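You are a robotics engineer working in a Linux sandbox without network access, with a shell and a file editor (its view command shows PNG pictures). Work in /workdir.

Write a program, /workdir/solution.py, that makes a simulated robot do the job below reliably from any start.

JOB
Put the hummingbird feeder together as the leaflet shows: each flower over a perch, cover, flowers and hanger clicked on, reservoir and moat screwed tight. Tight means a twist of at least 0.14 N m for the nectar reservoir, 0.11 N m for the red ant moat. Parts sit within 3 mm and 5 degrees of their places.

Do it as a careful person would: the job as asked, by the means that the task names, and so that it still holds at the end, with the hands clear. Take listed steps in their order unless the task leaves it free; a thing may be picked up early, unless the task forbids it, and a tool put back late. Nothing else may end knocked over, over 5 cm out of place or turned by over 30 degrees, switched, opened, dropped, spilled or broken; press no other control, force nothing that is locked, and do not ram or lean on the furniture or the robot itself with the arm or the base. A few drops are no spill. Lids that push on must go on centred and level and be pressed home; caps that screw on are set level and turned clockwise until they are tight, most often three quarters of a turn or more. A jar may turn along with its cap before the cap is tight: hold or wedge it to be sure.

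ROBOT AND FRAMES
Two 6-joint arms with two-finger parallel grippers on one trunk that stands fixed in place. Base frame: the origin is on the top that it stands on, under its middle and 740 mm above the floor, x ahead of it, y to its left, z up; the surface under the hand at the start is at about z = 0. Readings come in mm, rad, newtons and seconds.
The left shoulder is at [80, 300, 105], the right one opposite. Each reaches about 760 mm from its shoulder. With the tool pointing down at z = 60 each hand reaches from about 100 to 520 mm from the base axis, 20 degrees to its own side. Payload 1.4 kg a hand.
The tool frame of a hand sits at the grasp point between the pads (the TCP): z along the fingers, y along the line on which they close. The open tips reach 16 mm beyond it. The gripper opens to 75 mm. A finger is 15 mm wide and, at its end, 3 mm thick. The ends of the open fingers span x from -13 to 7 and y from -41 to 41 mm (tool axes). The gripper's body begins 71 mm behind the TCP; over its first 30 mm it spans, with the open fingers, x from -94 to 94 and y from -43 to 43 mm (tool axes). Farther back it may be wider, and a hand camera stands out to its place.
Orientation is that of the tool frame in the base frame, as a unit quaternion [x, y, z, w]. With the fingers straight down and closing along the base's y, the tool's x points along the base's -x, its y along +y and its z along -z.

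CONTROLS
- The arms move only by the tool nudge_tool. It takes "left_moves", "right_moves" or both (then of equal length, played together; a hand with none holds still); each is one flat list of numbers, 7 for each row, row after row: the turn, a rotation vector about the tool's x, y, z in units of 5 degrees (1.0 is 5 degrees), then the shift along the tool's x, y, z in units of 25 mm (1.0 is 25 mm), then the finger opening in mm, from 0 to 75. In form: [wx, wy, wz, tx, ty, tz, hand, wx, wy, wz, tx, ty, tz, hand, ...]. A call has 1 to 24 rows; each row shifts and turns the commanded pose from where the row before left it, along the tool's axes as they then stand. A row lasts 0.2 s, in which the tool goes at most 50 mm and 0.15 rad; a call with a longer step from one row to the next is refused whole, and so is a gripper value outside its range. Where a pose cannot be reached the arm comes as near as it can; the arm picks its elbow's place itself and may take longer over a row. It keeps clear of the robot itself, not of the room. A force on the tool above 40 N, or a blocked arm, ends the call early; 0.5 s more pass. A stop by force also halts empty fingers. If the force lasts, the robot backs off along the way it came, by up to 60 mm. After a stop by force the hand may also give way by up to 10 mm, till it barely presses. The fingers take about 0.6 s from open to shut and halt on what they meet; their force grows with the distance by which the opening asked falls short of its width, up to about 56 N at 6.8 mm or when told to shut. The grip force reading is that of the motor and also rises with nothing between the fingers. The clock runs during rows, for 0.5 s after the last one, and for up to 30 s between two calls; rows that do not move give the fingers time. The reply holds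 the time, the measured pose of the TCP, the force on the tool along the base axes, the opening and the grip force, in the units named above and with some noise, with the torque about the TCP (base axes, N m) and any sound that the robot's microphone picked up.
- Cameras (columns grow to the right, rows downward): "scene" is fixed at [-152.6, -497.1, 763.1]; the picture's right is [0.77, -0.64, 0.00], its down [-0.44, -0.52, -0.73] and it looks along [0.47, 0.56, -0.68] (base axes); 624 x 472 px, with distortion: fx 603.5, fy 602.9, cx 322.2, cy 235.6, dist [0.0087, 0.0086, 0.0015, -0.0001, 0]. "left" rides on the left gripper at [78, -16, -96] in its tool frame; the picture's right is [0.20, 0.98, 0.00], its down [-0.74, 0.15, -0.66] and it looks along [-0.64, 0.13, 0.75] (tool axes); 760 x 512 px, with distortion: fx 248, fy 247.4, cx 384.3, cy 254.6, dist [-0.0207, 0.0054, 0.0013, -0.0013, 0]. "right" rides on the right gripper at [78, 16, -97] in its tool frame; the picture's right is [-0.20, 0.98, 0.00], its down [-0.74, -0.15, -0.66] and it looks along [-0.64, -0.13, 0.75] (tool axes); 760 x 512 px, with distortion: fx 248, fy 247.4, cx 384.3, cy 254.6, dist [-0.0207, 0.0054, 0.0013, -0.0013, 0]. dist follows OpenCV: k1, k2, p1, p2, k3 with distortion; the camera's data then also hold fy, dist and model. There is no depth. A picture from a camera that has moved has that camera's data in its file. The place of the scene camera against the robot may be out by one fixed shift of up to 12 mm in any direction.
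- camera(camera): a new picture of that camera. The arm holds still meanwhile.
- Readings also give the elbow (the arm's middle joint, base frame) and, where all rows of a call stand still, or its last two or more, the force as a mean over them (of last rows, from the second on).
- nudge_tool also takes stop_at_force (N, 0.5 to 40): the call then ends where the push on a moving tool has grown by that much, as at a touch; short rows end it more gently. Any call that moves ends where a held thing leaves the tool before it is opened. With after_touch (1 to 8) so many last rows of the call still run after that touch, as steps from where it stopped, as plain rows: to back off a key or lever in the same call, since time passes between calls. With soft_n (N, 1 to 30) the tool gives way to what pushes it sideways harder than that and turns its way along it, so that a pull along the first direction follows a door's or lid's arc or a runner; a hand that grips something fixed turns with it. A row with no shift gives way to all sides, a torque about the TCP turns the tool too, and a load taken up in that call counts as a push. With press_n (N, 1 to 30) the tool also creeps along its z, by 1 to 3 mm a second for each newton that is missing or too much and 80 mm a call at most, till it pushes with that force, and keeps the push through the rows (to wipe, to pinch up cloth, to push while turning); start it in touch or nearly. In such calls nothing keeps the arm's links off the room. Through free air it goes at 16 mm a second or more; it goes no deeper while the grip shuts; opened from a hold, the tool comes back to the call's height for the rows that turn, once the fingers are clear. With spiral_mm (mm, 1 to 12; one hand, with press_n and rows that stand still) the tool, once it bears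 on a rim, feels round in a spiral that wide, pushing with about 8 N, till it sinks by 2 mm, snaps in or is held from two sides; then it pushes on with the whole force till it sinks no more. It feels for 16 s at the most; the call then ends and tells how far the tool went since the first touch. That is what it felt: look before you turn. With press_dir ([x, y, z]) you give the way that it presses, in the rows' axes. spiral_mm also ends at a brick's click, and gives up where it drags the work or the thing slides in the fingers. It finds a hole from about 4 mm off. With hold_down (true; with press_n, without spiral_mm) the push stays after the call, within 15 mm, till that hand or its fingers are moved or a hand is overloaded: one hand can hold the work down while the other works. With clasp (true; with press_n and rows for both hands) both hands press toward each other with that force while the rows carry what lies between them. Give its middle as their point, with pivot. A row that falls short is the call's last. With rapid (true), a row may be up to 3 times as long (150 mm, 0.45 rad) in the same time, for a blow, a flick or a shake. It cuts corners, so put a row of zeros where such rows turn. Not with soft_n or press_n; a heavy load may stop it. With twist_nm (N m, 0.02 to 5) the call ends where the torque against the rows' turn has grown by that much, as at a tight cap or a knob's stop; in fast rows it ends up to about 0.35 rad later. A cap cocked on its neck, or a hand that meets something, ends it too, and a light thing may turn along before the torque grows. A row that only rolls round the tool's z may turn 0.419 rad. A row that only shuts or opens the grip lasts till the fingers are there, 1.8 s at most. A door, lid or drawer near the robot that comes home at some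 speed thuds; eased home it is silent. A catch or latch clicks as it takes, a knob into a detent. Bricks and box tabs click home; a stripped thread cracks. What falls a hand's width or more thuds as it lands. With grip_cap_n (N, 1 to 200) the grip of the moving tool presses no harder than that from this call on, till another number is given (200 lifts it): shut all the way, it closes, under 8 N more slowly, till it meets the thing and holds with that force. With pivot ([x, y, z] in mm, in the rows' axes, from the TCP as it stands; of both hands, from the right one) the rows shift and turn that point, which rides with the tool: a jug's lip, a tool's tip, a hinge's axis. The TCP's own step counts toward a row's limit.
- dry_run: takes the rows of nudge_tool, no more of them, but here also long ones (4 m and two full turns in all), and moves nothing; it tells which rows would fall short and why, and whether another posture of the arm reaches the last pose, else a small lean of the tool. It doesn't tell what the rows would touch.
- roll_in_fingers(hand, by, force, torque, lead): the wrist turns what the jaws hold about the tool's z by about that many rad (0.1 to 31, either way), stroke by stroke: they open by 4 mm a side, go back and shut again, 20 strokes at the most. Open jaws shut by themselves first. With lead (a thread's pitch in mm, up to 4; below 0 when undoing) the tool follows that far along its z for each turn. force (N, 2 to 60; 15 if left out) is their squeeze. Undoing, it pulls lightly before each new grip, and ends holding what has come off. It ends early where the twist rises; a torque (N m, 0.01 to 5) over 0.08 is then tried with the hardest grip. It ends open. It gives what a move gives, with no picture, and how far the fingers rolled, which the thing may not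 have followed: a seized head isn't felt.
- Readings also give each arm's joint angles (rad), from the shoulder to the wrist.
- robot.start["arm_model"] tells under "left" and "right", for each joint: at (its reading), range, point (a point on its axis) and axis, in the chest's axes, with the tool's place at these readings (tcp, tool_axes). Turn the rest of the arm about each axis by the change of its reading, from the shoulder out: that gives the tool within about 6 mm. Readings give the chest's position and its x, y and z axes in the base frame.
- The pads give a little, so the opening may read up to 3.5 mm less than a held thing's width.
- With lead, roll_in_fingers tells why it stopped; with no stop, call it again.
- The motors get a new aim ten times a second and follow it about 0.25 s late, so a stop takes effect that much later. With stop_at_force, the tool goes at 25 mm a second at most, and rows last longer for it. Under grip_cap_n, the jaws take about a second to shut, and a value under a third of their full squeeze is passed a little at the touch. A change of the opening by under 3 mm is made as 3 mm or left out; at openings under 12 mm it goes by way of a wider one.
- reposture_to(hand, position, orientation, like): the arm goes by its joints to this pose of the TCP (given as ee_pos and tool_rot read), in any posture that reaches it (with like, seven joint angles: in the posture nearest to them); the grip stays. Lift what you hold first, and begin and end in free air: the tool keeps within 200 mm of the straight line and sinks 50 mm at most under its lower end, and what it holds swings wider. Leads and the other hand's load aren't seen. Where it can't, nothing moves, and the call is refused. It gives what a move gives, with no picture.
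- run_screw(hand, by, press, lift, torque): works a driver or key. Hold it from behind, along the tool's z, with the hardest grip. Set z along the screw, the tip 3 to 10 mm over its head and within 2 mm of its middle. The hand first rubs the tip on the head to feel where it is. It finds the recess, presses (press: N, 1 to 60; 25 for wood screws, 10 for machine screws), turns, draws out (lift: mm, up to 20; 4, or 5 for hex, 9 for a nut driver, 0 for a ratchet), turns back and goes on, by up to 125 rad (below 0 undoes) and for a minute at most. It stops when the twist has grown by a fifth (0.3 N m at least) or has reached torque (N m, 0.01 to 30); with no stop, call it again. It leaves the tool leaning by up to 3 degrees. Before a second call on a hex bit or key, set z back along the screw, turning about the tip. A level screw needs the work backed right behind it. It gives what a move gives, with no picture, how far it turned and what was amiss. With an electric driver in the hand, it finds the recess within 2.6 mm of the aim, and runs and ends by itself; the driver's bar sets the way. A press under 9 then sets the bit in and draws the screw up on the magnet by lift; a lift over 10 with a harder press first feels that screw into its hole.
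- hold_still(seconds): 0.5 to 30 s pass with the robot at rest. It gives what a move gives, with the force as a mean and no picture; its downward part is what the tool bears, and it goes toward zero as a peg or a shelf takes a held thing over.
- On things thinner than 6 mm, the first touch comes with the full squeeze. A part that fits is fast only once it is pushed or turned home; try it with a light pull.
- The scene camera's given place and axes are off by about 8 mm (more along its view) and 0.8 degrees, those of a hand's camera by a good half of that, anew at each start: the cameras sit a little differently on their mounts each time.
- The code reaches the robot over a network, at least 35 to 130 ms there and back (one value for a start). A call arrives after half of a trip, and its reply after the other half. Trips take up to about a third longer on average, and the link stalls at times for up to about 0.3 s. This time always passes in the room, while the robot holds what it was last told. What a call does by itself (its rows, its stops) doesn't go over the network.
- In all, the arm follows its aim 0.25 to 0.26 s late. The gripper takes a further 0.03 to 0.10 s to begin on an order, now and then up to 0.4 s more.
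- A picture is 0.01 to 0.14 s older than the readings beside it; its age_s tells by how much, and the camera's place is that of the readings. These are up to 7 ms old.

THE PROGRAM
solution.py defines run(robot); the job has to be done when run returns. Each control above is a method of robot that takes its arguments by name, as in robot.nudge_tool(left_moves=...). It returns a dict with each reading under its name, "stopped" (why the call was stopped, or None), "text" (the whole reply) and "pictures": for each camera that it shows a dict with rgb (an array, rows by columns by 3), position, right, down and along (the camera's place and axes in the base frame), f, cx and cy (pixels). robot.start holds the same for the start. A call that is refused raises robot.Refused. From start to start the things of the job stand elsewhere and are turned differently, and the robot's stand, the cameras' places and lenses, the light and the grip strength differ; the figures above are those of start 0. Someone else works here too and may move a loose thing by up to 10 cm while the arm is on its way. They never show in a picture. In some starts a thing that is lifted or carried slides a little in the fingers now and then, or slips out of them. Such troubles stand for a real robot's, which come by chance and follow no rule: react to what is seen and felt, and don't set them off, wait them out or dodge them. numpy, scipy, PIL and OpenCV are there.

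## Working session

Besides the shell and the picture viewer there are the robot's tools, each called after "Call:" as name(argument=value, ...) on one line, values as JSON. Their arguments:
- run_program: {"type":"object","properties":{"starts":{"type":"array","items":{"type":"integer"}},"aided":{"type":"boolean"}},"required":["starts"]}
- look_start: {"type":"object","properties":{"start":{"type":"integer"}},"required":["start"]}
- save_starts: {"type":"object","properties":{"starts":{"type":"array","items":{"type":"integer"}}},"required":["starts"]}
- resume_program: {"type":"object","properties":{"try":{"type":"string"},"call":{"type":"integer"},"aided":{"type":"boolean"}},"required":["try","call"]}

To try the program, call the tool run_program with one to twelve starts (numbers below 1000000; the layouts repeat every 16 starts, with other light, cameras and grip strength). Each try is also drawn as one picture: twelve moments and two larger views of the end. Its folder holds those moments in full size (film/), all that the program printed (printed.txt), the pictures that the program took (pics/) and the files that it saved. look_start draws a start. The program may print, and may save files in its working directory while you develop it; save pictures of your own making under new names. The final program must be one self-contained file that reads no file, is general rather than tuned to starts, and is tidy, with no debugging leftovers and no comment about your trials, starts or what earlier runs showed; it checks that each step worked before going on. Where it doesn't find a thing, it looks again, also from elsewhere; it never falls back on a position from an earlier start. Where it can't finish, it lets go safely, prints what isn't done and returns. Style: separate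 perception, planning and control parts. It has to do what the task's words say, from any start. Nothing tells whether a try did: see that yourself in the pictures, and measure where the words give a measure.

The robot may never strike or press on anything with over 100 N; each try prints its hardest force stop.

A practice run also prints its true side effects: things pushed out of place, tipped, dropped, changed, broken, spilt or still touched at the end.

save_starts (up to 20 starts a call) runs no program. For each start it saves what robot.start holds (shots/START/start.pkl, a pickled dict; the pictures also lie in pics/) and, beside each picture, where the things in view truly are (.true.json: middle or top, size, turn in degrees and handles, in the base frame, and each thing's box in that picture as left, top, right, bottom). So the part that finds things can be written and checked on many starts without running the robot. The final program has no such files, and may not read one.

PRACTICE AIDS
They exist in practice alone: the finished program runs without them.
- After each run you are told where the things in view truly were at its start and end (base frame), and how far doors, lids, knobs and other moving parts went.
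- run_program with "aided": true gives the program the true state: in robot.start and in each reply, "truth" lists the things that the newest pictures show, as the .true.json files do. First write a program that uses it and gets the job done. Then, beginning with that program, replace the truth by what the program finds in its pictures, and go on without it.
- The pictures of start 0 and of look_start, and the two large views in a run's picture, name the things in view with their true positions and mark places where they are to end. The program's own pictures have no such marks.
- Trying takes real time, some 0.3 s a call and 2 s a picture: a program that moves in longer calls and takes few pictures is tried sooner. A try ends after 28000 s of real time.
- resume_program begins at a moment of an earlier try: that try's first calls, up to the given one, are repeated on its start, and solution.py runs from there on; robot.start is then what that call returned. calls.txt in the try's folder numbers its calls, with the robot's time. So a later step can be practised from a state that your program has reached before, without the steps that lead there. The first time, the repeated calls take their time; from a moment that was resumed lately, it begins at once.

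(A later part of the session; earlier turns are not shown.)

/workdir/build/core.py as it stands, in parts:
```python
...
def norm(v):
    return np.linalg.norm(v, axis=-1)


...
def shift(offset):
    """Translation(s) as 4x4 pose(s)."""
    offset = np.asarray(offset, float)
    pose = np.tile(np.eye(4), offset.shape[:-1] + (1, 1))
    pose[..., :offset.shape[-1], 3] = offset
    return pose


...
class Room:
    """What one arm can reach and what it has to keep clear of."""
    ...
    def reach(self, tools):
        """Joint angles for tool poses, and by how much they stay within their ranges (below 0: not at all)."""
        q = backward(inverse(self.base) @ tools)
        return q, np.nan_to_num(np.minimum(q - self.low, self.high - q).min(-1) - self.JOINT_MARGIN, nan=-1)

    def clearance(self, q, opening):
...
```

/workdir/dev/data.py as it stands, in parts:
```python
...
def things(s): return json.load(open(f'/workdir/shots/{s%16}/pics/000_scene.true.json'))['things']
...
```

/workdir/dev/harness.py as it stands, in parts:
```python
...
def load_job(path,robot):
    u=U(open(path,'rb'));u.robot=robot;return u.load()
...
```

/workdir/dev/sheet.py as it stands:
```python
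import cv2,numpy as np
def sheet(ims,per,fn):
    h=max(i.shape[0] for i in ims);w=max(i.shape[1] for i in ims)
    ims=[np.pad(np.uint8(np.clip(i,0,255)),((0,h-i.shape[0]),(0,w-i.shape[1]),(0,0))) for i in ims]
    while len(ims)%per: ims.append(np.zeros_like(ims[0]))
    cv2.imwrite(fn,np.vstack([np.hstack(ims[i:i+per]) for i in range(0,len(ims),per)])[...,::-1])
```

```bash
cd /workdir && cat src/65_grasps.py
```

```text
# ======================================================================================
# Planning: grasps, regrasps and the work spot
# ======================================================================================

BEARINGS = np.arange(24) * 15 * DEG
FEEDER_RADIUS = 122


@dataclass(frozen=True, eq=False)
class Grip:
    """A way to hold a part: by a round stretch of it, from any bearing and at various pitches."""
    kind: Kind
    height: float        # where on the part's axis the pads close
    point: tuple         # the same point in the tool frame
    width: float
    opening: float
    force: float
    pitches: tuple       # degrees between the tool and the part's axis
    rolls: tuple = (0,)  # degrees about the tool's z
    cost: float = 0
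    slant: float = 0     # how far the hand draws back for each millimetre that it lifts
    lean: float = 0      # for a stretch that is round about another axis: degrees between the two

    @cached_property
    def grasps(self):
        """Tool poses in the part's frame, by bearing and attitude."""
        pitch, roll = lattice(self.pitches, self.rolls).T * DEG
        return (raised(spin(self.lean * DEG, X), self.height) @ tool_down(BEARINGS[:, None], pitch) @ spin(roll)
                @ shift(-np.array(self.point)))

    @lru_cache(maxsize=None)
    def penalties(self, side):
        """The cost of each grasp; infinite if the hand would touch the part elsewhere, or miss it."""
        def gaps(opening):
            hand = hand_spheres(side, round(opening))
            points = apply(self.grasps.reshape(-1, 4, 4), hand[:, :3])
            return self.kind.shape.gaps(points, hand[:, 3], 3).min(1).reshape(self.grasps.shape[:2])
        usable = (np.minimum(gaps(self.opening), gaps(self.width + 7)) > 1.2) & (gaps(self.width) < 0.5)
        return np.where(usable, self.cost, np.inf)

    def lifted(self, tools, lift):
        return raised(shift(-self.slant * lift * tools[..., :3, Z] * [1, 1, 0]) @ tools, lift)


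def with_makeshifts(usual, *changes):
    """The usual grip on a part, and variants of it for a part that lies awkwardly."""
    return (usual, *[replace(usual, **{"cost": 1, **change}) for change in changes])


FROM_ABOVE = (-30, -20, -10, 0, 10, 20, 28, 36, 43, 49)
FROM_BEYOND = dict(pitches=(-37, -33, -28, -23), point=(0, 0, 11))  # for a part that lies close to the arm's base
GRIPS = {grips[0].kind: grips for grips in (
    with_makeshifts(Grip(BASIN, 15.2, (0, 0, 8), 10, 32, 45, FROM_ABOVE)),
    with_makeshifts(Grip(BAFFLE, 13.5, (0, 0, 8), 21, 40, 35, FROM_ABOVE)),
    with_makeshifts(Grip(COVER, 23, (0, 0, 8), 37.6, 58, 45, FROM_ABOVE)),
    with_makeshifts(Grip(PERCH, 13, (0, 0, 8), 15.6, 32, 30, FROM_ABOVE), dict(FROM_BEYOND, height=15)),
    with_makeshifts(Grip(FLOWER, 18, (0, 0, 8), 26.7, 42, 40, FROM_ABOVE), FROM_BEYOND),
    with_makeshifts(Grip(RESERVOIR, 92, (0, 0, 1), 58, 75, 25, (50, 58, 66, 74, 82, 90, 105, 120, 135)),
                    dict(pitches=(-60, -75, -90, -105, -120)),
                    dict(pitches=(-90, 66, 90, 120), height=62, point=(0, 0, 5)),
                    dict(pitches=(-90, 66, 90, 120), height=110, point=(0, 0, 5)),
                    dict(pitches=(-115, -90, 90, 115, 140), height=6.5, point=(1, 0, 11), width=27.7, opening=48,
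                         force=50, cost=3)),
    with_makeshifts(Grip(MOAT, 13, (0, 0, 7), 49, 68, 25, FROM_ABOVE)),
    with_makeshifts(Grip(HANGER, 14.2, (0, 0, 11), 16.8, 34, 25, (60, 68, 76, 84, 92)),
                    dict(pitches=(104, 116), point=(3, 0, 13)),
                    dict(pitches=(-56, -68, -80), height=13.5, point=(-6, 0, 11)),
                    dict(pitches=(-130, -115, -100, -85, 100, 115, 130, 140, 150), height=1.5, point=(-2, 0, 10),
                         width=29, opening=46, cost=1.5),
                    dict(pitches=(90,), rolls=(-90, 90), height=31, point=(0, 0, 14.5), width=62, opening=75,
                         cost=2.5)))}


def far_grip(kind, height, cost=2, **changes):
    """A grip with the fingertips and a hand that is nearly flat."""
    usual = dict(point=(4.5, 0, 14), pitches=(50, 53, 56, 59, 62, 65), rolls=(-34, -18, 0, 18, 34), slant=0.7)
    return replace(GRIPS[kind][0], height=height, cost=cost, **{**usual, **changes})


# Further grips for a part that lies far away, or has toppled.
FAR_GRIPS = (
    far_grip(BAFFLE, 14.5), far_grip(COVER, 25.5), far_grip(PERCH, 16),
    far_grip(FLOWER, 18, 1, point=(3, 0, 12), rolls=(0,)), far_grip(FLOWER, 18.5),
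    far_grip(FLOWER, 19.5, 3, point=(5.5, 0, 17.5)),
    far_grip(FLOWER, 18, 1, point=(0, 0, 10), pitches=(-90, -71, -55, 71, 90, 105), rolls=(0,), slant=0),
    far_grip(FLOWER, 5, 1, point=(0, 0, 12), pitches=(-160, -145, -135, -130, -125, -120, 130, 140, 150, 160, 180),
             rolls=(0,), width=17.8, opening=36, slant=0),
    far_grip(MOAT, 20, 1, point=(3, 0, 12), rolls=(0,)), far_grip(MOAT, 35, width=7.7, opening=24),
    far_grip(RESERVOIR, 75, point=(0, 0, 8), pitches=(25, 35, 45, 135, 145, 155), rolls=(-30, 0, 30)),
    *[far_grip(HANGER, 45.9, 3, point=(3, 13.9 * side, 14), width=4.5, opening=17, lean=lean, rolls=(0,),
               pitches=(20, 28, 36, 43, 50, 56)) for side in (-1, 1) for lean in (-90, 90)])
# The grips for screwing or pressing a part that stands on the feeder.
TOP_GRIPS = {grip.kind: grip for grip in (
    *[GRIPS[kind][0] for kind in (BAFFLE, COVER, PERCH, FLOWER)],
    Grip(RESERVOIR, 108, (0, 0, 2), 58, 75, 22, (5, 10, 15, 20, 25, 30)),
    Grip(MOAT, 14, (0, 0, 6), 49, 75, 22, (20, 24, 28, 32, 36, 42)),
    Grip(HANGER, 16, (0, 0, 10), 16.8, 38, 35, (20, 24, 28, 32, 36, 42)))}


def equivalents(pose, period):
    """The pose with all the turns about its own z that look the same."""
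    return pose[..., None, :, :] @ spin(BEARINGS[::max(1, round(period / BEARINGS[1]))])


def nearest_equivalent(pose, like, period):
    turn = heading(inverse(pose) @ like)
    return pose @ spin(np.round(turn / period) * period if period else turn)


def resting(kind, pose):
    """The pose, moved up or down until the part touches the table."""
    return raised(pose, -apply(pose, kind.shape.vertices)[:, Z].min())


def fallen_over(kind, pose):
    """The pose in which a part comes to rest when it is let go on the table."""
    tilt, hinge = angle_between(pose[:3, Z], UP), np.cross(UP, pose[:3, Z])
    fall = min(np.abs(kind.tilts + kind.toppled) * DEG - tilt, key=abs)
    middle, turn = apply(pose, kind.shape.middle), np.r_[fall * hinge / (norm(hinge) + 1e-9), 0, 0, 0]
    return resting(kind, shift(middle) @ from_twist(turn) @ shift(-middle) @ pose)


def is_loose(body):
    """Whether it is a part that lies about and may be put elsewhere."""
    return body.kind in PARTS and body.kind is not BASIN and not body.parent


def table_gaps(side, tools, opening):
    """By how much the hand at each pose stays above the table, beyond a margin."""
    hand = hand_spheres(side, round(opening))
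    return (tools[..., Z, :] @ np.c_[hand[:, :3], np.ones(len(hand))].T - 1.12 * hand[:, 3] - 1.4).min(-1)


def off_table(side, tools, opening):
    """The tool poses, raised by a few millimetres where the hand would touch the table."""
    return raised(tools, (0.01 - table_gaps(side, tools, opening)).clip(0, 7))


class Bench:
    """Rates tool poses for one arm; lower is better, and infinite is impossible."""
    BLOCKED = 7

    def __init__(self, world, side, body, fixed=()):
        self.room = Room(world, side, without=[body, *world.carried_by(body)], other_parked=True)
        self.loose = np.array([is_loose(thing) and thing not in fixed for thing in self.room.things], bool)

    def costs(self, tools, grip, lift, allowed=True, collisions=True):
        """Cost of having the open hand at each pose and `lift` above it."""
        result, opening = np.full(tools.shape[:-2], np.inf), grip.opening
        usable = allowed & (tools[..., Z, Z] < 0.1)
        usable[usable] = table_gaps(self.room.side, tools[usable], opening) > 0
        q, spare = self.room.reach(np.stack([tools[usable], grip.lifted(tools[usable], lift)]))
        reached = spare.min(0) > 0
        usable[usable], q, spare = reached, q[:, reached], spare.min(0)[reached]
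        tilts = np.arccos(-tools[usable][:, Z, Z].clip(-1, 1))
        costs = 0.8 * ramp(-spare, -0.3, 0) ** 2 + 0.6 * tilts ** 2 + 2 * tools[usable][:, Z, Y] ** 2
        costs += 0.5 * ramp(-q[0, :, ELBOW], -1, -0.6)
        if collisions and len(costs):
            low, high = (self.room.clearance(angles, opening) for angles in q)
            gaps, robot = np.minimum(low.things, high.things), np.minimum(low.robot, high.robot)
            blocked = np.where(self.loose, self.BLOCKED, np.inf)
            costs += np.where(gaps > 2, 1.2 * ramp(-gaps, -14, -2) ** 2, blocked).sum(1)
            costs += np.where(robot > 2, ramp(-robot, -25, -2) ** 2, np.inf) + high.overhang / 20
        result[usable] = costs
        return result

    def blockers(self, tool, grip, lift):
        q = self.room.reach(np.stack([tool, grip.lifted(tool, lift)]))[0]
        gaps = self.room.clearance(q, grip.opening).things.min(0)
        return [thing for thing, gap in zip(self.room.things, gaps) if gap <= 2]


def is_clear(world, side, body, tool, opening):
    """Whether the hand can be at a tool pose without touching anything but the part."""
    room = Room(world, side, without=[body, *world.carried_by(body)], other_parked=True)
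    q, spare = room.reach(tool[None])
    return spare[0] > -room.JOINT_MARGIN and room.clearance(q, opening).things.min(initial=ROOMY) > 0.3


def crowding(world, body, pose, margin):
    """The things on the table that would be too near to a part at that pose."""
    points = apply(pose, body.kind.shape.samples(5))
    return [thing for thing in world.bodies if thing is not body and not thing.parent and thing is not world.feeder
            and thing.kind.shape.gaps(apply(inverse(thing.world), points), 0, margin).min() < margin]


def free_table(world, body, keep_clear):
    """A function that tells how far places on the table are from all that a part has to keep clear of."""
    cell, origin = 5, np.array([-100, -700])
    places = lattice(np.arange(170), np.arange(281)) * cell + origin
    free = world.floor.beyond(places) < 15
    bases = [(arm.base.world[:3, 3], 105) for arm in world.arms.values()]
    for centre, radius in [(np.zeros(3), 125), *bases, *keep_clear]:
        free &= norm(places - centre[:2]) > radius - 15
    free = np.pad(free.reshape(170, 281)[1:-1, 1:-1], 1)

    def cells(points):
        return tuple(np.moveaxis(np.round((points[..., :2] - origin) / cell).astype(int).clip(0, [169, 280]), -1, 0))
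    for thing in world.bodies:
        if thing is not body and not isinstance(thing.parent, ArmModel):
            free[cells(apply(thing.world, thing.kind.shape.samples(4)))] = False
    distances = cell * cv2.distanceTransform(np.uint8(free), cv2.DIST_L2, 5)
    return lambda points: distances[cells(points)]


def free_poses(world, body, keep_clear, count, tilts):
    """Poses in which a part can be laid down at these tilts, at up to so many spots that lie well apart."""
    kind, spots = body.kind, lattice(np.arange(90, 540, 20), np.arange(-560, 561, 20))
    rests = np.array([spin(yaw) @ rest for rest in map(kind.lying, tilts)
                      for yaw in np.arange(0, max(kind.period_at(rest), 1e-3), 30 * DEG)])
    outlines = apply(rests, kind.shape.samples(kind.shape.radius // 4))[..., :2]
    gaps = free_table(world, body, keep_clear)(spots[:, None, None] + outlines).min(2).clip(max=ROOMY)
    reaches = np.array([norm(spots - arm.base.world[:2, 3]) for arm in world.arms.values()])
    values = (np.where(gaps > 16, gaps / ROOMY, 0).mean(1) - ramp(reaches.min(0), 330, 520)
              - ramp(-reaches.min(0), -200, -120) - 0.5 * ramp(reaches.max(0), 450, 600))
    values[gaps.max(1) <= 16], poses = -np.inf, []
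    while len(poses) < count and np.isfinite(values.max()):
        best = values.argmax()
        poses.append(shift(spots[best]) @ rests[gaps[best] > 16])
        values[norm(spots - spots[best]) < 55] = -np.inf
    return np.concatenate(poses + [rests[:0]])


@dataclass
class Goals:
    """Where a part is to go."""
    poses: np.ndarray
    costs: np.ndarray = 0.0
    lift: float = 35               # the height from which it is lowered there
    steepness: float = np.pi       # the most that the tool may lean there
    keep_clear: tuple = ()         # circles (centre, radius) in which it is not put down on the way


@dataclass
class Move:
    """A tool pose at which to take a part or to let it go."""
    side: str
    tool: np.ndarray
    grip: Grip
    lift: float = 35
    cost: float = 0
    blockers: tuple = ()
    goal: int = None

    @property
    def hover(self):
        return self.grip.lifted(self.tool, self.lift)


class Router:
    """Finds the hands, grasps and stopovers on the table by which a part gets to one of its goals."""
    STOPOVER = 1.6

    def __init__(self, world, body, goals, fixed=()):
        self.world, self.body, self.goals, self.grips = world, body, goals, GRIPS[body.kind]
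        if body.kind in world.fallen or not (body.parent or within_reach(body.middle, 520)):
            self.grips += tuple(grip for grip in FAR_GRIPS if grip.kind is body.kind)
        self.benches = {side: Bench(world, side, body, fixed) for side in SIDES}
        self.crowds = [crowding(world, body, pose, 8) for pose in goals.poses]
        self.goal_costs = goals.costs + np.array([
            sum(Bench.BLOCKED if is_loose(thing) and thing not in fixed else np.inf for thing in crowd)
            for crowd in self.crowds])
        self.checked = set()

    def grasp_costs(self, poses, lift, steepness=np.pi, collisions=True):
        """Costs by pose, hand, bearing and attitude, the attitudes of all grips in a row."""
        def costs(side, grip):
            tools, penalties = poses[:, None, None] @ grip.grasps, grip.penalties(side)
            allowed = (penalties < np.inf) & (tools[..., Z, Z] <= -np.cos(steepness))
            return self.benches[side].costs(tools, grip, lift, allowed, collisions) + penalties
        return np.stack([np.concatenate([costs(side, grip) for grip in self.grips], -1) for side in SIDES], 1)

    def pooled(self, costs):
        """Gives each grasp the least cost of those that hold the part in a way that looks the same."""
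        step = max(1, round(self.body.kind.period / BEARINGS[1]))
        turns = costs.reshape(*costs.shape[:-2], len(BEARINGS) // step, step, costs.shape[-1])
        return np.repeat(turns.min(-3, keepdims=True), turns.shape[-3], -3).reshape(costs.shape)

    @cached_property
    def finishing(self):
        """Costs by goal, hand, bearing and attitude of setting the part in its place."""
        costs = self.grasp_costs(self.goals.poses, self.goals.lift, self.goals.steepness)
        return self.pooled(costs) + self.goal_costs[:, None, None, None]

    @cached_property
    def stopovers(self):
        kind = self.body.kind
        tilts = kind.tilts + (kind.toppled + kind.tipping) * (kind in self.world.fallen)
        return free_poses(self.world, self.body, self.goals.keep_clear, 14, tilts)

    @cached_property
    def handling(self):
        """Costs of the grasps at the stopovers. Collisions are looked into only where it matters."""
        return self.pooled(self.grasp_costs(self.stopovers, Move.lift, collisions=False))

    def onward(self):
        """For each stopover, the cost of getting on from there."""
        holding = self.finishing.min(0)
        toppling = abs(angle_between(self.stopovers[:, :3, Z], UP) - self.body.kind.tilts[0] * DEG)
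        for _ in range(3):
            lying = (self.handling + holding).min((1, 2, 3)) + self.STOPOVER + 1.5 * toppling
            holding = np.minimum(holding, (self.handling + lying[:, None, None, None]).min(0))
        return lying

    def best_stopover(self, arrival, limit):
        """The stopover with the least cost of arriving (a function) and getting on, if that is under a limit."""
        while limit > self.STOPOVER + 0.6 and len(self.stopovers):
            totals = arrival() + self.onward()
            best = totals.argmin()
            if totals[best] >= limit:
                break
            if best in self.checked:
                return best, totals[best]
            self.checked.add(best)
            self.handling[best] = self.pooled(self.grasp_costs(self.stopovers[best][None], Move.lift))[0]
        return None, limit

    def pick(self, shunned=()):
        """The move with which to take the part where it lies, or None. Shunned moves didn't work."""
        pose, sides, usual = self.body.world, list(SIDES), self.grips[0]
        grips = [grip for grip in self.grips for _ in grip.grasps[0]]
        tools = pose @ np.concatenate([grip.grasps for grip in self.grips], 1)
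        tips = apply(pose, usual.height * UP)[Z] + usual.point[Z] - 16
        lift = np.clip(apply(pose, self.body.kind.shape.vertices)[:, Z].max() + 18 - tips, 32, 60)
        taking = self.grasp_costs(pose[None], lift)[0]
        for move in shunned:
            differences = (tools - move.tool)[..., :3, :]
            similar = (norm(norm(differences[..., :3])) < 0.6) & (norm(differences[..., 3]) < 30)
            taking[sides.index(move.side)] += 1.5 * similar
        direct = taking + self.finishing
        stopover, cost = self.best_stopover(lambda: (taking + self.handling).min((1, 2, 3)), direct.min())
        if not np.isfinite(cost):
            return None
        totals = direct if stopover is None else (taking + self.handling[stopover])[None]
        _, hand, bearing, attitude = np.unravel_index(totals.argmin(), totals.shape)
        side, tool, grip = sides[hand], tools[bearing, attitude], grips[attitude]
        blockers = self.benches[side].blockers(tool, grip, lift)
        if stopover is None:
            blockers += self.finish(side, inverse(pose) @ tool, grip).blockers
        return Move(side, tool, grip, lift, cost, blockers)

    def holding(self, poses, side, grasp, grip):
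        """Tool poses that hold the part at each of the poses, in all the turns that look the same."""
        return off_table(side, equivalents(poses, self.body.kind.period) @ grasp, grip.opening)

    def finish(self, side, grasp, grip):
        """The best way to set the part on a goal with the grasp that it has."""
        bench, tools, lift = self.benches[side], self.holding(self.goals.poses, side, grasp, grip), self.goals.lift
        costs = bench.costs(tools, grip, lift, tools[..., Z, Z] <= -np.cos(self.goals.steepness + 4 * DEG))
        costs += self.goal_costs[:, None]
        best = np.unravel_index(costs.argmin(), costs.shape)
        blockers = bench.blockers(tools[best], grip, lift) + self.crowds[best[0]] if costs[best] < np.inf else []
        return Move(side, tools[best], grip, lift, costs[best], blockers, best[0])

    def place(self):
        """Where to bring the part that is in a hand: to a goal, or else to a stopover. None if nowhere."""
        side, grasp, grip = self.body.parent.side, inverse(self.body.pose), self.body.grip
        direct = self.finish(side, grasp, grip)
        if not direct.blockers and direct.cost < self.STOPOVER + 2:
            return direct
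        tools = self.holding(self.stopovers, side, grasp, grip)
        costs = self.benches[side].costs(tools, grip, Move.lift)
        costs[costs > Bench.BLOCKED] = np.inf
        limit = np.inf if direct.blockers else direct.cost
        stopover, cost = self.best_stopover(lambda: costs.min(1), limit)
        if stopover is None and limit < np.inf:
            return direct
        if not np.isfinite(costs).any():
            return None
        stopover = costs.min(1).argmin() if stopover is None else stopover
        return Move(side, tools[stopover, costs[stopover].argmin()], grip, cost=cost)


def top_grasp_costs(world, kind, poses, body=None):
    """Tool poses for screwing or pressing a part at poses on the feeder, and their costs, for each hand."""
    grip, result = TOP_GRIPS[kind], {}
    for side in SIDES:
        tools = poses[..., None, None, :, :] @ grip.grasps
        bench = Bench(world, side, body or world.of_kind(kind)[0], fixed=world.bodies)
        allowed = (grip.penalties(side) == 0) & (tools[..., Z, Z] < -np.cos(43 * DEG))
        result[side] = tools, bench.costs(tools, grip, 6, allowed)
    return result


def press_costs(world, kind, poses):
    """For each pose, the cost of the best grasp for pressing a part home there."""
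    return np.min([costs.min((-2, -1)) for _, costs in top_grasp_costs(world, kind, poses).values()], 0)


def plan_press(world, body):
    """The hand and the tool pose with which to press a part home, or None."""
    options = [(costs.min(), side, tools[np.unravel_index(costs.argmin(), costs.shape)])
               for side, (tools, costs) in top_grasp_costs(world, body.kind, body.world, body).items()]
    cost, side, tool = min(options, key=lambda option: option[0])
    return Move(side, tool, TOP_GRIPS[body.kind]) if np.isfinite(cost) else None


def plan_stroke(world, body):
    """The hand and the tool pose from which a part can be turned farthest clockwise (or None), and how far."""
    best, most = (None, 0), -np.inf
    for side, (tools, costs) in top_grasp_costs(world, body.kind, body.world, body).items():
        for first, pitch in np.argwhere(costs < 3):
            run = costs[(first - np.arange(10)) % len(BEARINGS), pitch]
            count = int(np.cumprod(run < 3).sum())
            value = count - 1 - 3 * run[:count].mean()
            if count > 2 and value > most:
                best, most = (Move(side, tools[first, pitch], TOP_GRIPS[body.kind]), (count - 1) * BEARINGS[1]), value
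    return best


def choose_site(world, basin):
    """A pose for the basin where both arms work well and few things have to be put aside."""
    places = lattice(np.arange(225, 380, 5), np.arange(-130, 131, 5), [12])
    costs = ((places[:, X] - 285) / 45) ** 2 + (places[:, Y] / 65) ** 2
    for body in world.bodies:
        if body.root is not basin:
            gaps = body.kind.shape.gaps(apply(inverse(body.world), places), 0, 200)
            if body.kind in PARTS:
                costs += 0.7 * ramp(-gaps, -110, -100) + 0.4 * ramp(-gaps, -145, -110)
            else:
                costs += (ramp(-gaps, -FEEDER_RADIUS - (60 if body.kind is LEAFLET else 35), -FEEDER_RADIUS) * 4) ** 2
    return shift(places[costs.argmin(), :2]) @ spin(QUARTER / 2)
```

```bash
cd /workdir && ls -d */ | head -100; ls 072_start93 2>/dev/null || ls -d */072* ; cat dev/pp; cat dev/lg.sh; cat dev/tape.py | head -120
```

```text
build/
dev/
pics/
runs/
shots/
src/
start0/
runs/072_start101
runs/072_start103
runs/072_start90
runs/072_start91
runs/072_start92
runs/072_start93
runs/072_start94
runs/072_start95
runs/072_start97
runs/072_start99
#!/bin/bash
# runs stdin with post.py loaded
export OMP_NUM_THREADS=1; cd /workdir/dev; { echo "import sys;sys.path.insert(0,'/workdir/dev')"; echo "from post import *"; cat; } > /tmp/pp_$$.py; python3 /tmp/pp_$$.py; rm /tmp/pp_$$.py
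#!/bin/bash
# lg.sh try from to : log without rows, loose things and travel lines
awk -v a=${2:-0} -v b=${3:-99999} '$1>=a && $1<=b' $( [ -d /workdir/runs/$1 ] && echo /workdir/runs/$1 || echo /workdir/runs/$1* )/log.txt | grep -v '^ *[0-9]* *[0-9]* *\. ' | grep -v 'travel() -> True\|approach(\|close() ->\|let_go\|take(\|look_at_part\|place() ->' | sed -E 's/ (lea|dry|flo|per|res|moa|han|cov|baf|bas)[0-9]*( |$)/ /g; s/ (lea|dry|flo|per|res|moa|han|cov|baf|bas)[0-9]*( |$)/ /g; s/ (lea|dry|flo|per|res|moa|han|cov|baf|bas)[0-9]*( |$)/ /g; s/ [a-z]{3}F( |$)/ /g; s/ [a-z]{3}F( |$)/ /g; s/ [a-z]{3}F( |$)/ /g; s/ basF\[[^]]*\]//; s/ +/ /g; s/ [0-9.]+s( |$)/ /; s/^ ?([0-9]+) [0-9]+/\1/; s/\. / /g; s/\.\]/]/g; s/\[ /[/g' | cut -c1-170
import pickle,time
class Recorder:
    """wraps the robot and appends every call to tape.pkl"""
    def __init__(s,robot,hide_truth=True):
        s.note=None;s._r=robot;s.Refused=robot.Refused;s.n=0;s._f=open('tape.pkl','wb');s.truth=None;s.start=robot.start;s._put('start',{},robot.start);s.note=None
    def _put(s,name,kw,d):
        pickle.dump((name,kw,dict(d),s.note),s._f);s._f.flush()
        if d.get('truth') is not None: s.truth=d['truth']
    def __getattr__(s,name):
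        def call(**kw):
            d=getattr(s._r,name)(**kw);s.n+=1;s._put(name,kw,d);return d
        return call
def read(path):
    out=[]
    with open(path,'rb') as f:
        while True:
            try: out.append(pickle.load(f))
            except (EOFError,pickle.UnpicklingError): return out
```

```bash
cd /workdir && cat src/30_kinematics.py; cat dev/harness.py
```

```text
# ======================================================================================
# Models: the arms
# ======================================================================================

SIDES = {"left": 1, "right": -1}
JOINT_AXES = (Z, Y, Y, Y, X, Z)
ELBOW = 2
JOINT_PLACES = np.array([[0, 0, 105], [20, 0, 0], [0, 0, 264], [-60, 0, 245], [0, 0, 74], [0, 0, 0]], float)
TOOL_PLACE = np.array([44, 0, 166.3])
JOINT_LOW = np.array([-2.58, -1.535, 0.035, -1.535, -1.535, -2.059])
STRAIGHTEST = 35 * DEG  # with the elbow any straighter, the arm no longer follows its aim well
JOINT_HIGH = np.array([2.58, 2.059, 3.054, 1.535, 1.535, 2.059])
LINK_WEIGHTS = 9.81 * np.array([0, 1.47, 0.98, 0.47, 0.4, 0.6])
LINK_CENTRES = np.array([[0, 0, 0], [0, 0, 132], [-30, 0, 122], [0, 0, 37], [0, 0, 15], [0, 0, 70]], float)


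def nominal_base(side):
    return shift([60, 300 * SIDES[side], 0])


def link_frames(q):
    """Frames of the six links and of the tool, relative to the arm's base: (..., 7, 4, 4)."""
    frames, frame = [], np.eye(4)
    for joint, axis in enumerate(JOINT_AXES):
        frame = frame @ shift(JOINT_PLACES[joint]) @ spin(q[..., joint], axis)
        frames.append(frame)
    return np.stack(frames + [frame @ shift(TOOL_PLACE)], -3)


def forward(q):
    return link_frames(q)[..., 6, :, :]


def backward(tool):
    """Joint angles for tool pose(s) relative to the arm's base; NaN where out of reach."""
    x, y, z = np.moveaxis(apply(tool, -TOOL_PLACE) - JOINT_PLACES[0], -1, 0)
    pan = np.arctan2(y, x)
    hand = spin(-pan) @ tool
    tilt = (np.arctan2(hand[..., 0, 2], hand[..., 2, 2]) + 1) % (2 * np.pi) - 1
    out = np.hypot(x, y) - JOINT_PLACES[1, X] - JOINT_PLACES[4, Z] * np.sin(tilt)
    z = z - JOINT_PLACES[4, Z] * np.cos(tilt)
    upper, fore = norm(JOINT_PLACES[2:4])
    cosine = (out ** 2 + z ** 2 - upper ** 2 - fore ** 2) / (2 * upper * fore)
    bend = np.arccos(np.where(abs(cosine) < 0.985, cosine, np.nan))
    shoulder = np.arctan2(out, z) - np.arctan2(fore * np.sin(bend), upper + fore * cosine)
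    elbow = bend + np.arctan2(-JOINT_PLACES[3, X], JOINT_PLACES[3, Z])
    return np.stack([pan, shoulder, elbow, tilt - shoulder - elbow, -np.arcsin(np.clip(hand[..., 1, 2], -1, 1)),
                     np.arctan2(hand[..., 1, 0], hand[..., 1, 1])], -1)


def joint_twists(frames):
    """Twist of each joint (6 x 6, one column a joint) in the frame that the frames are given in."""
    axes = frames[np.arange(6), :3, JOINT_AXES]
    return np.c_[axes, np.cross(frames[:6, :3, 3], axes)].T


def joint_torques(frames, point, force):
    """Torques that a force at a point puts on the joints."""
    return joint_twists(frames).T @ np.r_[np.cross(point, force), force] / 1000


def gravity_torques(q):
    frames = link_frames(q)
    centres = np.einsum("lij,lj->li", frames[:6, :3, :3], LINK_CENTRES) + frames[:6, :3, 3]
    wrenches = np.c_[np.cross(UP, centres), np.tile(-UP, (6, 1))] * LINK_WEIGHTS[:, None]
    return np.triu(joint_twists(frames).T @ wrenches.T).sum(1) / 1000


def read_joints(side, reply):
    """Motor angles from a reply, sharpened with the finer reading of the tool's position."""
    angles, sign = reply[side + "_joint angles"], -SIDES[side]
    q = np.array([sign * angles[0], angles[1], angles[3], angles[4], sign * (angles[5] - np.pi / 2), sign * angles[6]])
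    frames = nominal_base(side) @ link_frames(q)
    tip, twists = frames[6, :3, 3], joint_twists(frames)
    lever = twists[3:] + np.cross(twists[:3].T, tip).T
    return q + lever.T @ np.linalg.solve(lever @ lever.T + 1e5 * np.eye(3), reply[side + "_ee_pos"] - tip)


# Cross-sections of a finger from its root to its tip: z and x of its front and of its back,
# then how far its inner front, outer front and outer back edges lie outside the pad.
FINGER_TIP = [(-12.1, 7, -13.7, -26.9, 0, 7.2, 6.7), (7.2, 7, 6.5, -12.8, 0, 3.8, 3.2), (15, 7, 16, -3.3, 0, 2.3, 2.3)]
FINGER_ROOTS = {
    -1: [(-62.3, -40, -63.2, -94, 4, 23.7, 24), (-61.9, 7, -58.2, -75, 4.8, 24.4, 24),
         (-54.2, 7, -54.3, -45, 2.6, 24.5, 22)],
    1: [(-73, 7, -70, -75, 4, 25, 24), (-65, 7, -58, -75, 4, 22.8, 24), (-48.3, 7, -53.3, -55.8, 2.6, 22.6, 22)]}


def mirror(sign):
    """The right hand is the left one mirrored along the tool's y."""
    return np.diag([1.0, sign, 1, 1])


@lru_cache(maxsize=64)
def hand_shapes(side, width):
    """The fingers and the gripper's body in the tool frame."""
    pad = width / 2
    fingers = [placed(mirror(sign * SIDES[side]), loft([
        [(xb, pad, zb), (xf, pad + inner, zf), (xf, pad + outer, zf), (xb, pad + back, zb)]
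        for zf, xf, zb, xb, inner, outer, back in root + FINGER_TIP])) for sign, root in FINGER_ROOTS.items()]
    body = [box((-94, -5), (-46, 46), (-100, -71)), box((-25, 9), (pad - 34, pad + 27), (-85, -65))]
    return Shape(fingers), Shape([placed(mirror(SIDES[side]), piece) for piece in body])


def beads(start, end, count, radius):
    """A row of spheres, each as x, y, z and radius."""
    return np.c_[np.linspace(start, end, count), np.full(count, radius)]


LINK_SPHERES = {
    0: np.vstack([beads((0, 0, -70), (0, 0, -35), 2, 42), beads((20, -12, 0), (20, 12, 0), 2, 42)]),
    1: np.vstack([beads((0, 0, 45), (0, 0, 220), 6, 36), beads((0, -14, 264), (0, 14, 264), 2, 44)]),
    2: np.vstack([beads((-30, 0, 20), (-60, 0, 55), 2, 46), beads((-68, -18, 24), (-68, 18, 24), 2, 30),
                  beads((-60, 0, 95), (-60, 0, 215), 5, 35), beads((-60, -12, 245), (-60, 12, 245), 2, 38)]),
    3: np.vstack([beads((-10, 0, 38), (0, 0, 74), 2, 38), beads((-58, 0, 74), (-30, 0, 74), 2, 39)]),
    5: beads((0, 0, 25), (0, 0, 55), 2, 35)}
POLE_SPHERES = np.vstack([beads((0, 0, 18), (0, 0, 18), 1, 50), beads((0, 0, 60), (0, 0, 60), 1, 36),
                          beads((-13, 0, 95), (-165, 0, 547), 14, 26), beads((-160, 0, 590), (-115, 0, 650), 2, 60)])
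BASE_SPHERES = len(LINK_SPHERES[0])
UPPER_SPHERES = BASE_SPHERES + len(LINK_SPHERES[1])
FINGER_SPHERES = 66
PLATE = Shape([box((-36, 36), (-100, 100), (0, 4))])


@lru_cache(maxsize=256)
def hand_spheres(side, width):
    """Spheres that cover the hand in the tool frame: the fingers first, from their tips back."""
    finger = np.vstack([beads((-1, 1.3, 13.5), (4.5, 1.3, 13.5), 3, 2.4), beads((-8, 1.8, 7), (4.2, 1.8, 7), 4, 2.8),
                        beads((-14, 2.4, 0), (3.6, 2.4, 0), 5, 3.4), beads((-19, 3.2, -7.5), (3, 3.2, -7.5), 5, 4.2),
                        beads((-24, 4.6, -16), (2, 4.6, -16), 4, 5.8), beads((-30, 7.2, -27), (0, 7.2, -27), 4, 8),
                        beads((-38, 10.5, -40), (-2, 10.5, -40), 3, 11), beads((-82, 13, -59), (-4, 13, -57), 5, 14)])
    finger[:, Y] += width / 2
    body = np.vstack([np.c_[lattice(np.linspace(-76, -12, 3), np.linspace(-28, 28, 3), [-86]), np.full(9, 21)],
                      beads((12, -8, -104), (58, -14, -104), 4, 9), beads((81, -16, -101), (81, -16, -101), 1, 16.5)])
    fingers = np.stack([finger, finger * [1, -1, 1, 1]], 1).reshape(-1, 4)
    return np.vstack([fingers, body * [1, SIDES[side], 1, 1]])


def link_spheres(frames):
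    """Centres (..., n, 3) and radii of the spheres that cover the links."""
    centres = [apply(frames[..., link, :, :], spheres[:, :3]) for link, spheres in LINK_SPHERES.items()]
    return np.concatenate(centres, -2), np.concatenate([spheres[:, 3] for spheres in LINK_SPHERES.values()])
"""dev wrapper: tape, log, checkpoints, resume"""
import sys,os,shutil,pickle,time,glob,traceback,json,collections,io
os.environ['OMP_NUM_THREADS']='1'
sys.path[:0]=['/workdir/build','/workdir/dev']
import core
from core import *
Body.presses=Body.attempts=0
np.set_printoptions(suppress=True,precision=1,linewidth=200)
NAMES={'feeder basin':BASIN,'white baffle ring':BAFFLE,'green perch':PERCH,'feeder cover':COVER,'yellow flower port':FLOWER,'nectar reservoir':RESERVOIR,'red ant moat':MOAT,'hanger':HANGER,'drying block':BLOCK,'leaflet':LEAFLET}
KINDS={k.name:k for k in NAMES.values()}
class P(pickle.Pickler):
    def persistent_id(s,o):
        if isinstance(o,Kind): return ('kind',o.name)
        if isinstance(o,Step): return ('step',o.kind.name)
        if isinstance(o,Proxy): return ('robot',0)
class U(pickle.Unpickler):
    robot=None
    def persistent_load(s,p): return KINDS[p[1]] if p[0]=='kind' else next(t for t in STEPS if t.kind.name==p[1]) if p[0]=='step' else s.robot
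def load_job(path,robot):
    u=U(open(path,'rb'));u.robot=robot;return u.load()
class Proxy:
    def __init__(s,robot,n=0,record=True):
        s.r=robot;s.Refused=robot.Refused;s.n=n;s.truth={};s.start=s.keep(robot.start,True);s.clock=robot.start.get('clock',0);s.pics=0
        s.f=open('tape.pkl','wb') if record else None;s.put('start',{},s.start)
    def keep(s,d,pics):
        d={k:d[k] for k in d.keys() if k!='pictures' or pics}
        if pics: d['pictures']={c:dict(p) for c,p in dict(d['pictures']).items()}
        s.last=d
        return d
    def put(s,name,kw,d):
        if s.f: pickle.dump((name,kw,d,s.n),s.f);s.f.flush()
    def __getattr__(s,name):
        def call(**kw):
            d=s.keep(getattr(s.r,name)(**kw),name=='camera');s.n+=1;s.clock=d.get('clock',s.clock);s.put(name,kw,d);s.pics+=name=='camera'
            if name=='nudge_tool':
                side='left' if 'left_moves' in kw else 'right';rows=np.reshape(kw[side+'_moves'],(-1,7))
                log(f"  . {side[0]} {len(rows)}r F{np.array(d[side+'_wrist_force'])} Tz{d[side+'_wrist_torque'][2]:.2f} w{d[side+'_grip_width']:.1f} z{d[side+'_ee_pos'][2]:.1f}"+(f" STOP {d['stopped']}" if d['stopped'] else '')+(f" HEARD {d['heard']}" if d.get('heard') else ''))
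            return d
        return call
G=dict(log=None,proxy=None,depth=0,hook=None)
def log(text):
    G['log'].write(f"{G['proxy'].n:4d} {G['proxy'].clock:6.0f} "+' '*G['depth']+text+'\n');G['log'].flush()
def short(a):
    if isinstance(a,Body): return f'{a.kind.name}@{a.middle.round()}'
    if isinstance(a,Step): return a.kind.name
    if isinstance(a,Kind): return a.name
    if isinstance(a,Move): return f'[{a.side} tilt{np.arccos(-a.tool[2,2])/DEG:.0f} at{a.tool[:3,3].round()} c{a.cost:.1f} b{[b.kind.name for b in a.blockers]} g{a.goal}]'
    if isinstance(a,(str,bool,int)): return str(a)
    if isinstance(a,(float,np.floating,np.bool_)): return f'{a:.2f}'
    return ''
def report(w,truth):
    out=[];T=[(NAMES.get(t['name']),t) for t in truth or []]
    def err(b):
        c=[(norm(np.array(t['centre'])-b.middle),i) for i,(k,t) in enumerate(T) if k is b.kind]
        return b.middle-T[min(c)[1]][1]['centre'] if c and min(c)[0]<60 else None
    ref=err(w.feeder) if w.feeder in w.bodies else None
    for b in w.bodies:
        tag=('H' if isinstance(b.parent,ArmModel) else 'F' if b.parent or b is w.feeder else '')
        if not(b.seen or b.absent or tag=='H' or b.unsettled or not b.confirmed): continue
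        e=err(b);s=b.kind.name[:3]+tag+('' if b.seen else '!' if b.absent else '-')+('' if b.confirmed else '?')+('~' if b.unsettled else '')
        if e is not None and b.kind is not LEAFLET:
            if tag and ref is not None and b is not w.feeder:
                if tag=='H' or b.unsettled: s+=str(e-ref).replace('  ',' ')
            else: s+=str(e).replace('  ',' ') if tag else f'{norm(e):.0f}'
        out.append(s)
    return ' '.join(out)
def instrument():
    def wrap_(cls,name,result=False):
        f=getattr(cls,name)
        def g(self,*a,**kw):
            if not result: log(f"{name}({' '.join(filter(None,map(short,a)))})")
            G['depth']+=1;t=time.process_time()
            try: r=f(self,*a,**kw)
            except Setback as e:
                if not getattr(e,'told',0): e.told=1;log(f'SETBACK {e}')
                raise
            finally: G['depth']-=1
            if result: log(f"{name}({' '.join(filter(None,map(short,a)))}) -> {short(r)} {time.process_time()-t:.1f}s")
            return r
        setattr(cls,name,g)
    for cls,names in((Scout,'survey make_out search look_at_part'),(Handler,'let_go approach take set_down stow'),(Job,'put_on probe press press_again press_stack screw')):
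        for n in names.split():
            if hasattr(cls,n): wrap_(cls,n)
    for cls,names in((Router,'pick place'),(Arm,'insert seek close travel'),(Job,'examine')):
        for n in names.split(): wrap_(cls,n,True)
    look=Rig.look;observe=World.observe
    def ob(w,picture):
        px=G['proxy']
        if px and px.f and px.n:
            os.makedirs('ws',exist_ok=True)
            with open(f'ws/{px.n}.pkl','wb') as f: P(f).dump(w)
        observe(w,picture)
    World.observe=ob
    def g(rig,cam):
        t=time.process_time();look(rig,cam);log(f"LOOK {cam} {time.process_time()-t:.1f}s "+report(rig.world,G['proxy'].last.get('truth')))
        if G['hook']: G['hook'](rig,cam)
    Rig.look=g
    persist=Job.persist
    def p(job,action,*a,**kw):
        def act(*a):
            n=G['proxy'].n
            if G['proxy'].f:
                os.makedirs('ck',exist_ok=True)
                with open(f"ck/{n}_{G['proxy'].clock:.1f}.pkl",'wb') as f: P(f).dump(job)
            log(f"== CK {action.__name__} {' '.join(map(short,a))}");return action(*a)
        return persist(job,act,*a,**kw)
    Job.persist=p
def run(robot):
    t0=time.time();shutil.copy('/workdir/build/core.py','core_used.py');G['log']=open('log.txt','w');instrument()
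    clock=robot.start['clock']
    if clock>0:
        c=json.load(open('/workdir/dev/resume.json'));path,=glob.glob(f"/workdir/runs/{c['try']}*/ck/{c['call']}_*.pkl")
        px=G['proxy']=Proxy(robot,c['call']);job=load_job(path,px);job.rig.reply=px.start
        if not hasattr(job.rig,'sounds'): job.rig.sounds=set(c.get('sounds',[]))
    else:
        px=G['proxy']=Proxy(robot);job=Job(px);log('START '+report(job.world,robot.start.get('truth')))
    limit=json.load(open('/workdir/dev/limit.json')) if os.path.exists('/workdir/dev/limit.json') else {}
    class Enough(BaseException): pass
    buf=io.StringIO();out=sys.stdout;count=[0]
    def pr(*a):
        text=' '.join(map(str,a));log('PRINT '+text);buf.write(f'[{px.n}] '+text.replace('Trying again: ','')+' ')
        count[0]+='Trying' in text
        if count[0]>=limit.get('setbacks',99): raise Enough
    core.print=pr
    adv=Job.advance;rounds=collections.Counter()
    def a(job,step):
        rounds[step]+=1
        if step.kind.name==limit.get('until') or rounds[step]>2*step.kind.count+6+(step.kind is PERCH)*5: raise Enough
        return adv(job,step)
    Job.advance=a
    try:
        if limit.get('exp'): exec(open('/workdir/dev/'+limit['exp']).read(),dict(globals(),job=job,px=px,limit=limit))
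        else: job.run()
    except Enough: buf.write('ENOUGH')
    except Exception: log(traceback.format_exc());buf.write(traceback.format_exc()[-500:])
    print(buf.getvalue()[-900:]);print(f'calls {px.n} pics {px.pics} clock {px.clock:.0f} real {time.time()-t0:.0f} cpu {time.process_time():.0f}')
```

```bash
cd /workdir && bash dev/lg.sh 072_start93 355 400 | head -50; ls runs/072_start93/ck | sort -n | tail -12; cat dev/post.py | head -80
```

```text
358 LOOK left resH[3 -0.2 1.2] 
358 put_on(reservoir reservoir@[185 -146 91] [left tilt74 at[285 41 130] c1.0 b[] g0])
361 LOOK left resH[1.7 0.7 -0.1] 
363 LOOK right resH[1 0.2 1.1] 
365 LOOK left resH[0.5 0 0.6] 
366 LOOK right resH[0.4 -0.2 0.8] 
373 insert(10.20) -> 0.91 
377 LOOK left resF~[-0.7 0 0.8] 
377 == CK a reservoir
377 examine(reservoir reservoir@[282 40 114]) -> True 
377 screw(reservoir reservoir@[282 40 114])
377 stow(hanger@[274 194 8])
377 pick() -> [left tilt1 at[289 172 24] c3.2 b[] gNone] 
378 travel() -> False 
378 travel() -> False 
378 travel() -> False 
378 travel() -> False 
378 SETBACK the left arm has no clear path
378 PRINT Trying again: the left arm has no clear path.
378 == CK a reservoir
378 screw(reservoir reservoir@[282 40 114])
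378 stow(hanger@[274 194 8])
378 pick() -> [left tilt1 at[289 172 24] c3.2 b[] gNone] 
378 travel() -> False 
378 travel() -> False 
378 travel() -> False 
378 travel() -> False 
378 SETBACK the left arm has no clear path
378 PRINT Trying again: the left arm has no clear path.
378 == CK a reservoir
378 screw(reservoir reservoir@[282 40 114])
378 stow(hanger@[274 194 8])
378 pick() -> [left tilt1 at[289 172 24] c3.2 b[] gNone] 
378 travel() -> False 
378 travel() -> False 
378 travel() -> False 
378 travel() -> False 
378 SETBACK the left arm has no clear path
378 PRINT Trying again: the left arm has no clear path.
378 == CK a reservoir
378 screw(reservoir reservoir@[282 40 114])
378 stow(hanger@[274 194 8])
378 pick() -> [left tilt1 at[289 172 24] c3.2 b[] gNone] 
378 travel() -> False 
378 travel() -> False 
378 travel() -> False 
378 travel() -> False 
378 SETBACK the left arm has no clear path
378 PRINT Trying again: the left arm has no clear path.
378 == CK a reservoir
71_195.9.pkl
102_255.6.pkl
134_322.7.pkl
168_398.6.pkl
199_466.5.pkl
246_565.7.pkl
269_610.3.pkl
297_665.5.pkl
324_711.3.pkl
347_749.6.pkl
377_812.8.pkl
378_821.2.pkl
"""offline: replays a recorded try from a checkpoint with the current code's perception"""
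import sys;sys.path[:0]=['/workdir/dev']
import harness as H
from harness import *
import tape
from sheet import sheet
def u8(rgb,g=1): return (255*(np.clip(rgb,0,255)/255)**g).astype(np.uint8)
def rundir(t): return glob.glob(f'/workdir/runs/{t}*')[0] if '_' not in t or not os.path.isdir(f'/workdir/runs/{t}') else f'/workdir/runs/{t}'
@lru_cache(maxsize=2)
def calls(t): return {e[3]:e for e in tape.read(rundir(t)+'/tape.pkl')}
class Stop(BaseException): pass
class Player:
    class Refused(Exception): pass
    def __init__(s,t,n,end): s.c=calls(t);s.n=n;s.end=end;s.start=s.c[min(s.c)][2] if n==min(s.c) else dict(s.c[n][2],pictures={})
    def shut(s,kw): return [(k,kw[k][-1]==0) for k in kw if k.endswith('moves')]
    def __getattr__(s,name):
        def call(**kw):
            if s.n>=s.end or s.n+1 not in s.c: raise Stop
            if name=='camera':
                while s.c[s.n+1][0]!='camera':
                    s.n+=1;s.last=s.c[s.n][2]
                    for side,m in s.job.world.arms.items(): m.move_to(read_joints(side,s.last));m.width=s.last[side+'_grip_width']
                    if s.n>=s.end or s.n+1 not in s.c: raise Stop
                if s.c[s.n+1][1]!=kw: print('DIVERGED at',s.n);raise Stop
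            elif s.c[s.n+1][0]!=name or (s.shut(kw)!=s.shut(s.c[s.n+1][1]) and 0):
                G['proxy'].n=s.n-1;return dict(s.last,heard=None)
            if name!='camera':
                k=s.n+1
                while k in s.c and s.c[k][0]==name and s.shut(kw)!=s.shut(s.c[k][1]): k+=1
                if k not in s.c or s.c[k][0]!=name: G['proxy'].n=s.n-1;return dict(s.last,heard=None)
                s.n=k-1
            s.n+=1;G['proxy'].n=s.n-1;e=s.c[s.n]
            if name!='camera': s.last=e[2]
            return e[2]
        return call
_ins=[]
def play(t,end,hook=None,verbose=False,first=None):
    """runs the job on the tape from the last checkpoint before `first or end` up to call `end`"""
    cks={int(os.path.basename(f).split('_')[0]):f for f in glob.glob(rundir(t)+'/ck/*.pkl')}
    n=max(k for k in cks if k<=(end-1 if first is None else first))
    G['log']=sys.stdout if verbose else open(os.devnull,'w');G['hook']=hook
    if not _ins: instrument();_ins.append(1)
    pl=Player(t,n,end);px=G['proxy']=Proxy(pl,n,record=False);pl.last=calls(t)[max(k for k in calls(t) if k<=n and calls(t)[k][0]!='camera')][2]
    job=pl.job=load_job(cks[n],px) if n else Job(px);job.rig.reply=pl.last
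    core.print=lambda *a:log('PRINT '+' '.join(map(str,a)))
    try: job.run()
    except Stop: pass
    return job
def pic(t,n): e=calls(t)[n];c=e[1]['camera'];return Picture(c,e[2]['pictures'][c])
def truth(t,n): return calls(t)[n][2].get('truth')
def draw(w,pic,scale=1):
    v=w.view(pic);im=u8(cv2.resize(pic.rgb,None,fx=scale,fy=scale,interpolation=cv2.INTER_CUBIC),.75)
    for i,(sh,pose) in enumerate(v.solids[:-4]):
        o=trace(pic,v.solids,i);b=v.bodies[i] if i<len(v.bodies) else None
        col=(255,255,0) if b is None else (0,255,255) if b.seen else (0,0,255) if b.confirmed else (255,0,255)
        for u in pic.pixels(apply(pose,o.points)): cv2.circle(im,tuple((((u+.5)*scale-.5)*16).astype(int).tolist()),9,col,-1,cv2.LINE_AA,4)
    return im
def closeup(w,pic,b,n=480,reach=2,marks=True,pad=.6):
    v=w.view(pic);solids,kinds,i=v.solids,v.kinds,v.bodies.index(b)
    sh,P=solids[i];u=pic.pixels(apply(P,sh.vertices)).clip(0,pic.size);c=(u.min(0)+u.max(0))/2;h=(u.max(0)-u.min(0)).max()*pad+3;k=n/2/h
    im=u8(cv2.warpAffine(pic.rgb,np.array([[k,0,n/2-k*c[0]],[0,k,n/2-k*c[1]]]),(n,n),flags=cv2.INTER_CUBIC))
    o,con=visible_outline(v,solids,i,kinds)
    if len(o)>2 and marks:
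        X_=apply(P,o.points);off,st=find_edges(pic,pic.pixels(X_),o.normals,con,reach);on=edge_equations(pic,P,o,con,reach)[2]
        for u,nn,f,s_,ok,out in zip(pic.pixels(X_),o.normals,off,st,on,con.any(1)):
            a=tuple((((u-c)*k+n/2)*16).astype(int).tolist());e=tuple((((u+nn*f-c)*k+n/2)*16).astype(int).tolist())
            col=((0,255,0) if out else (0,200,255)) if ok else (255,0,0) if s_>2 else (0,0,255)
            cv2.circle(im,a,16,col,-1,cv2.LINE_AA,4);cv2.line(im,a,e,col,1,cv2.LINE_AA,4)
    return np.ascontiguousarray(im[::-1,::-1]) if pic.camera!='scene' else im
def before(t,n): return load_job(f'{rundir(t)}/ws/{n}.pkl',None)
def after(t,n): w=before(t,n);w.observe(pic(t,n));return w
def focus(w,kind,cam): return max(w.of_kind(kind),key=lambda b:(isinstance(b.parent,ArmModel),b.unsettled,b.seen,-norm(b.middle-w.cameras[cam].world[:3,3])))
def shots(t,ns,kind,n=400,raw=False,pad=.6,state=after):
    ims=[]
    for k in ns:
        w=state(t,k);p=pic(t,k);b=focus(w,kind,p.camera)
        for m in ([False,True] if raw else [True]):
            im=closeup(w,p,b,n,marks=m,pad=pad);cv2.putText(im,str(k),(4,16),0,.5,(255,255,0));ims.append(im)
    return ims
```

```bash
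cd /workdir && dev/pp <<'E'
job=load_job(glob.glob('/workdir/runs/072_start93/ck/378_*')[0],None);w=job.world
room=Room(w,'left');q0=room.arm.angles;print(q0/DEG,room.low/DEG,room.high/DEG)
op=job.arms['left'].opening;print('opening',op)
c=room.clearance(q0[None],op);print([(b.kind.name,round(g,1)) for b,g in zip(room.things,c.things[0]) if g<40],c.robot,c.table,c.overhang)
c=room.clearance(q0[None],34);print([(b.kind.name,round(g,1)) for b,g in zip(room.things,c.things[0]) if g<40],c.robot,c.table,c.overhang)
tool=room.arm.world
for up, back, flat in ((1, 0, 0), (1, 0.6, 0), (0.5, 1, 0), (0, 1, 0), (-0.25, 1, 0), (0, 1, 1)):
    direction = up * UP - back * tool[:3, Z] * [1, 1, 1 - flat] + 1e-6
    tools = shift(np.outer(np.linspace(0,1,9), 80 * direction / norm(direction))) @ tool
    q,spare=room.reach(tools)
    print(up,back,flat,spare/DEG,room.clearance(np.nan_to_num(q),34).least,room.clearance(np.nan_to_num(q),75).least)
E
```

```text
[ -81.2   18.7   99.6   79.5  -71.9 -108.9] [-147.5  -87.4   35.6  -87.9  -87.6 -118. ] [147.8 118.  175.   87.6  87.9 115.6]
opening 46
[('reservoir', np.float64(4.8))] [40.] [66.7] [0.]
[('reservoir', np.float64(1.2))] [40.] [66.7] [0.]
1 0 0 [  6.6   4.6   2.5   0.4  -1.7  -3.8  -6.   -8.1 -10.3] [ 1.2  1.2  1.2  1.3  3.8  9.3 15.8 22.9 32. ] [15.4 15.4 15.4 15.5 16.7 20.7 26.3 32.8 39.4]
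1 0.6 0 [  6.6   2.5  -1.5  -5.5  -9.4 -13.3 -17.  -20.8 -24.5] [ 1.2  5.2  8.9 13.  17.8 24.2 31.8 40.  40. ] [15.4 18.1 21.1 24.4 28.1 33.2 39.6 40.  40. ]
0.5 1 0 [  6.6   1.4  -3.6  -8.3 -12.8 -17.  -21.1 -24.9 -28.6] [ 1.2  8.  15.1 22.5 30.  37.4 40.  37.5 32.9] [15.4 20.3 26.  32.  38.5 40.  40.  37.5 32.9]
0 1 0 [  6.6   1.2  -3.8  -8.4 -12.7 -16.6 -20.2 -23.6 -26.7] [ 1.2  9.6 18.6 27.9 37.2 32.7 26.4 19.9 13.3] [15.4 21.6 28.8 36.6 39.3 32.7 26.4 19.9 13.3]
-0.25 1 0 [  6.6   1.5  -3.1  -7.3 -11.2 -14.7 -17.9 -20.8 -23.4] [ 1.2  9.9 19.3 29.  35.1 27.1 19.5 11.6  3.9] [15.4 21.9 29.4 37.5 35.1 27.1 19.5 11.6  3.9]
0 1 1 [  6.6   1.6  -3.   -7.2 -11.  -14.4 -17.7 -20.6 -23.3] [ 1.2  9.9 19.3 29.  34.9 26.7 19.  11.1  3.2] [15.4 21.8 29.4 37.5 34.9 26.7 19.  11.1  3.2]
```

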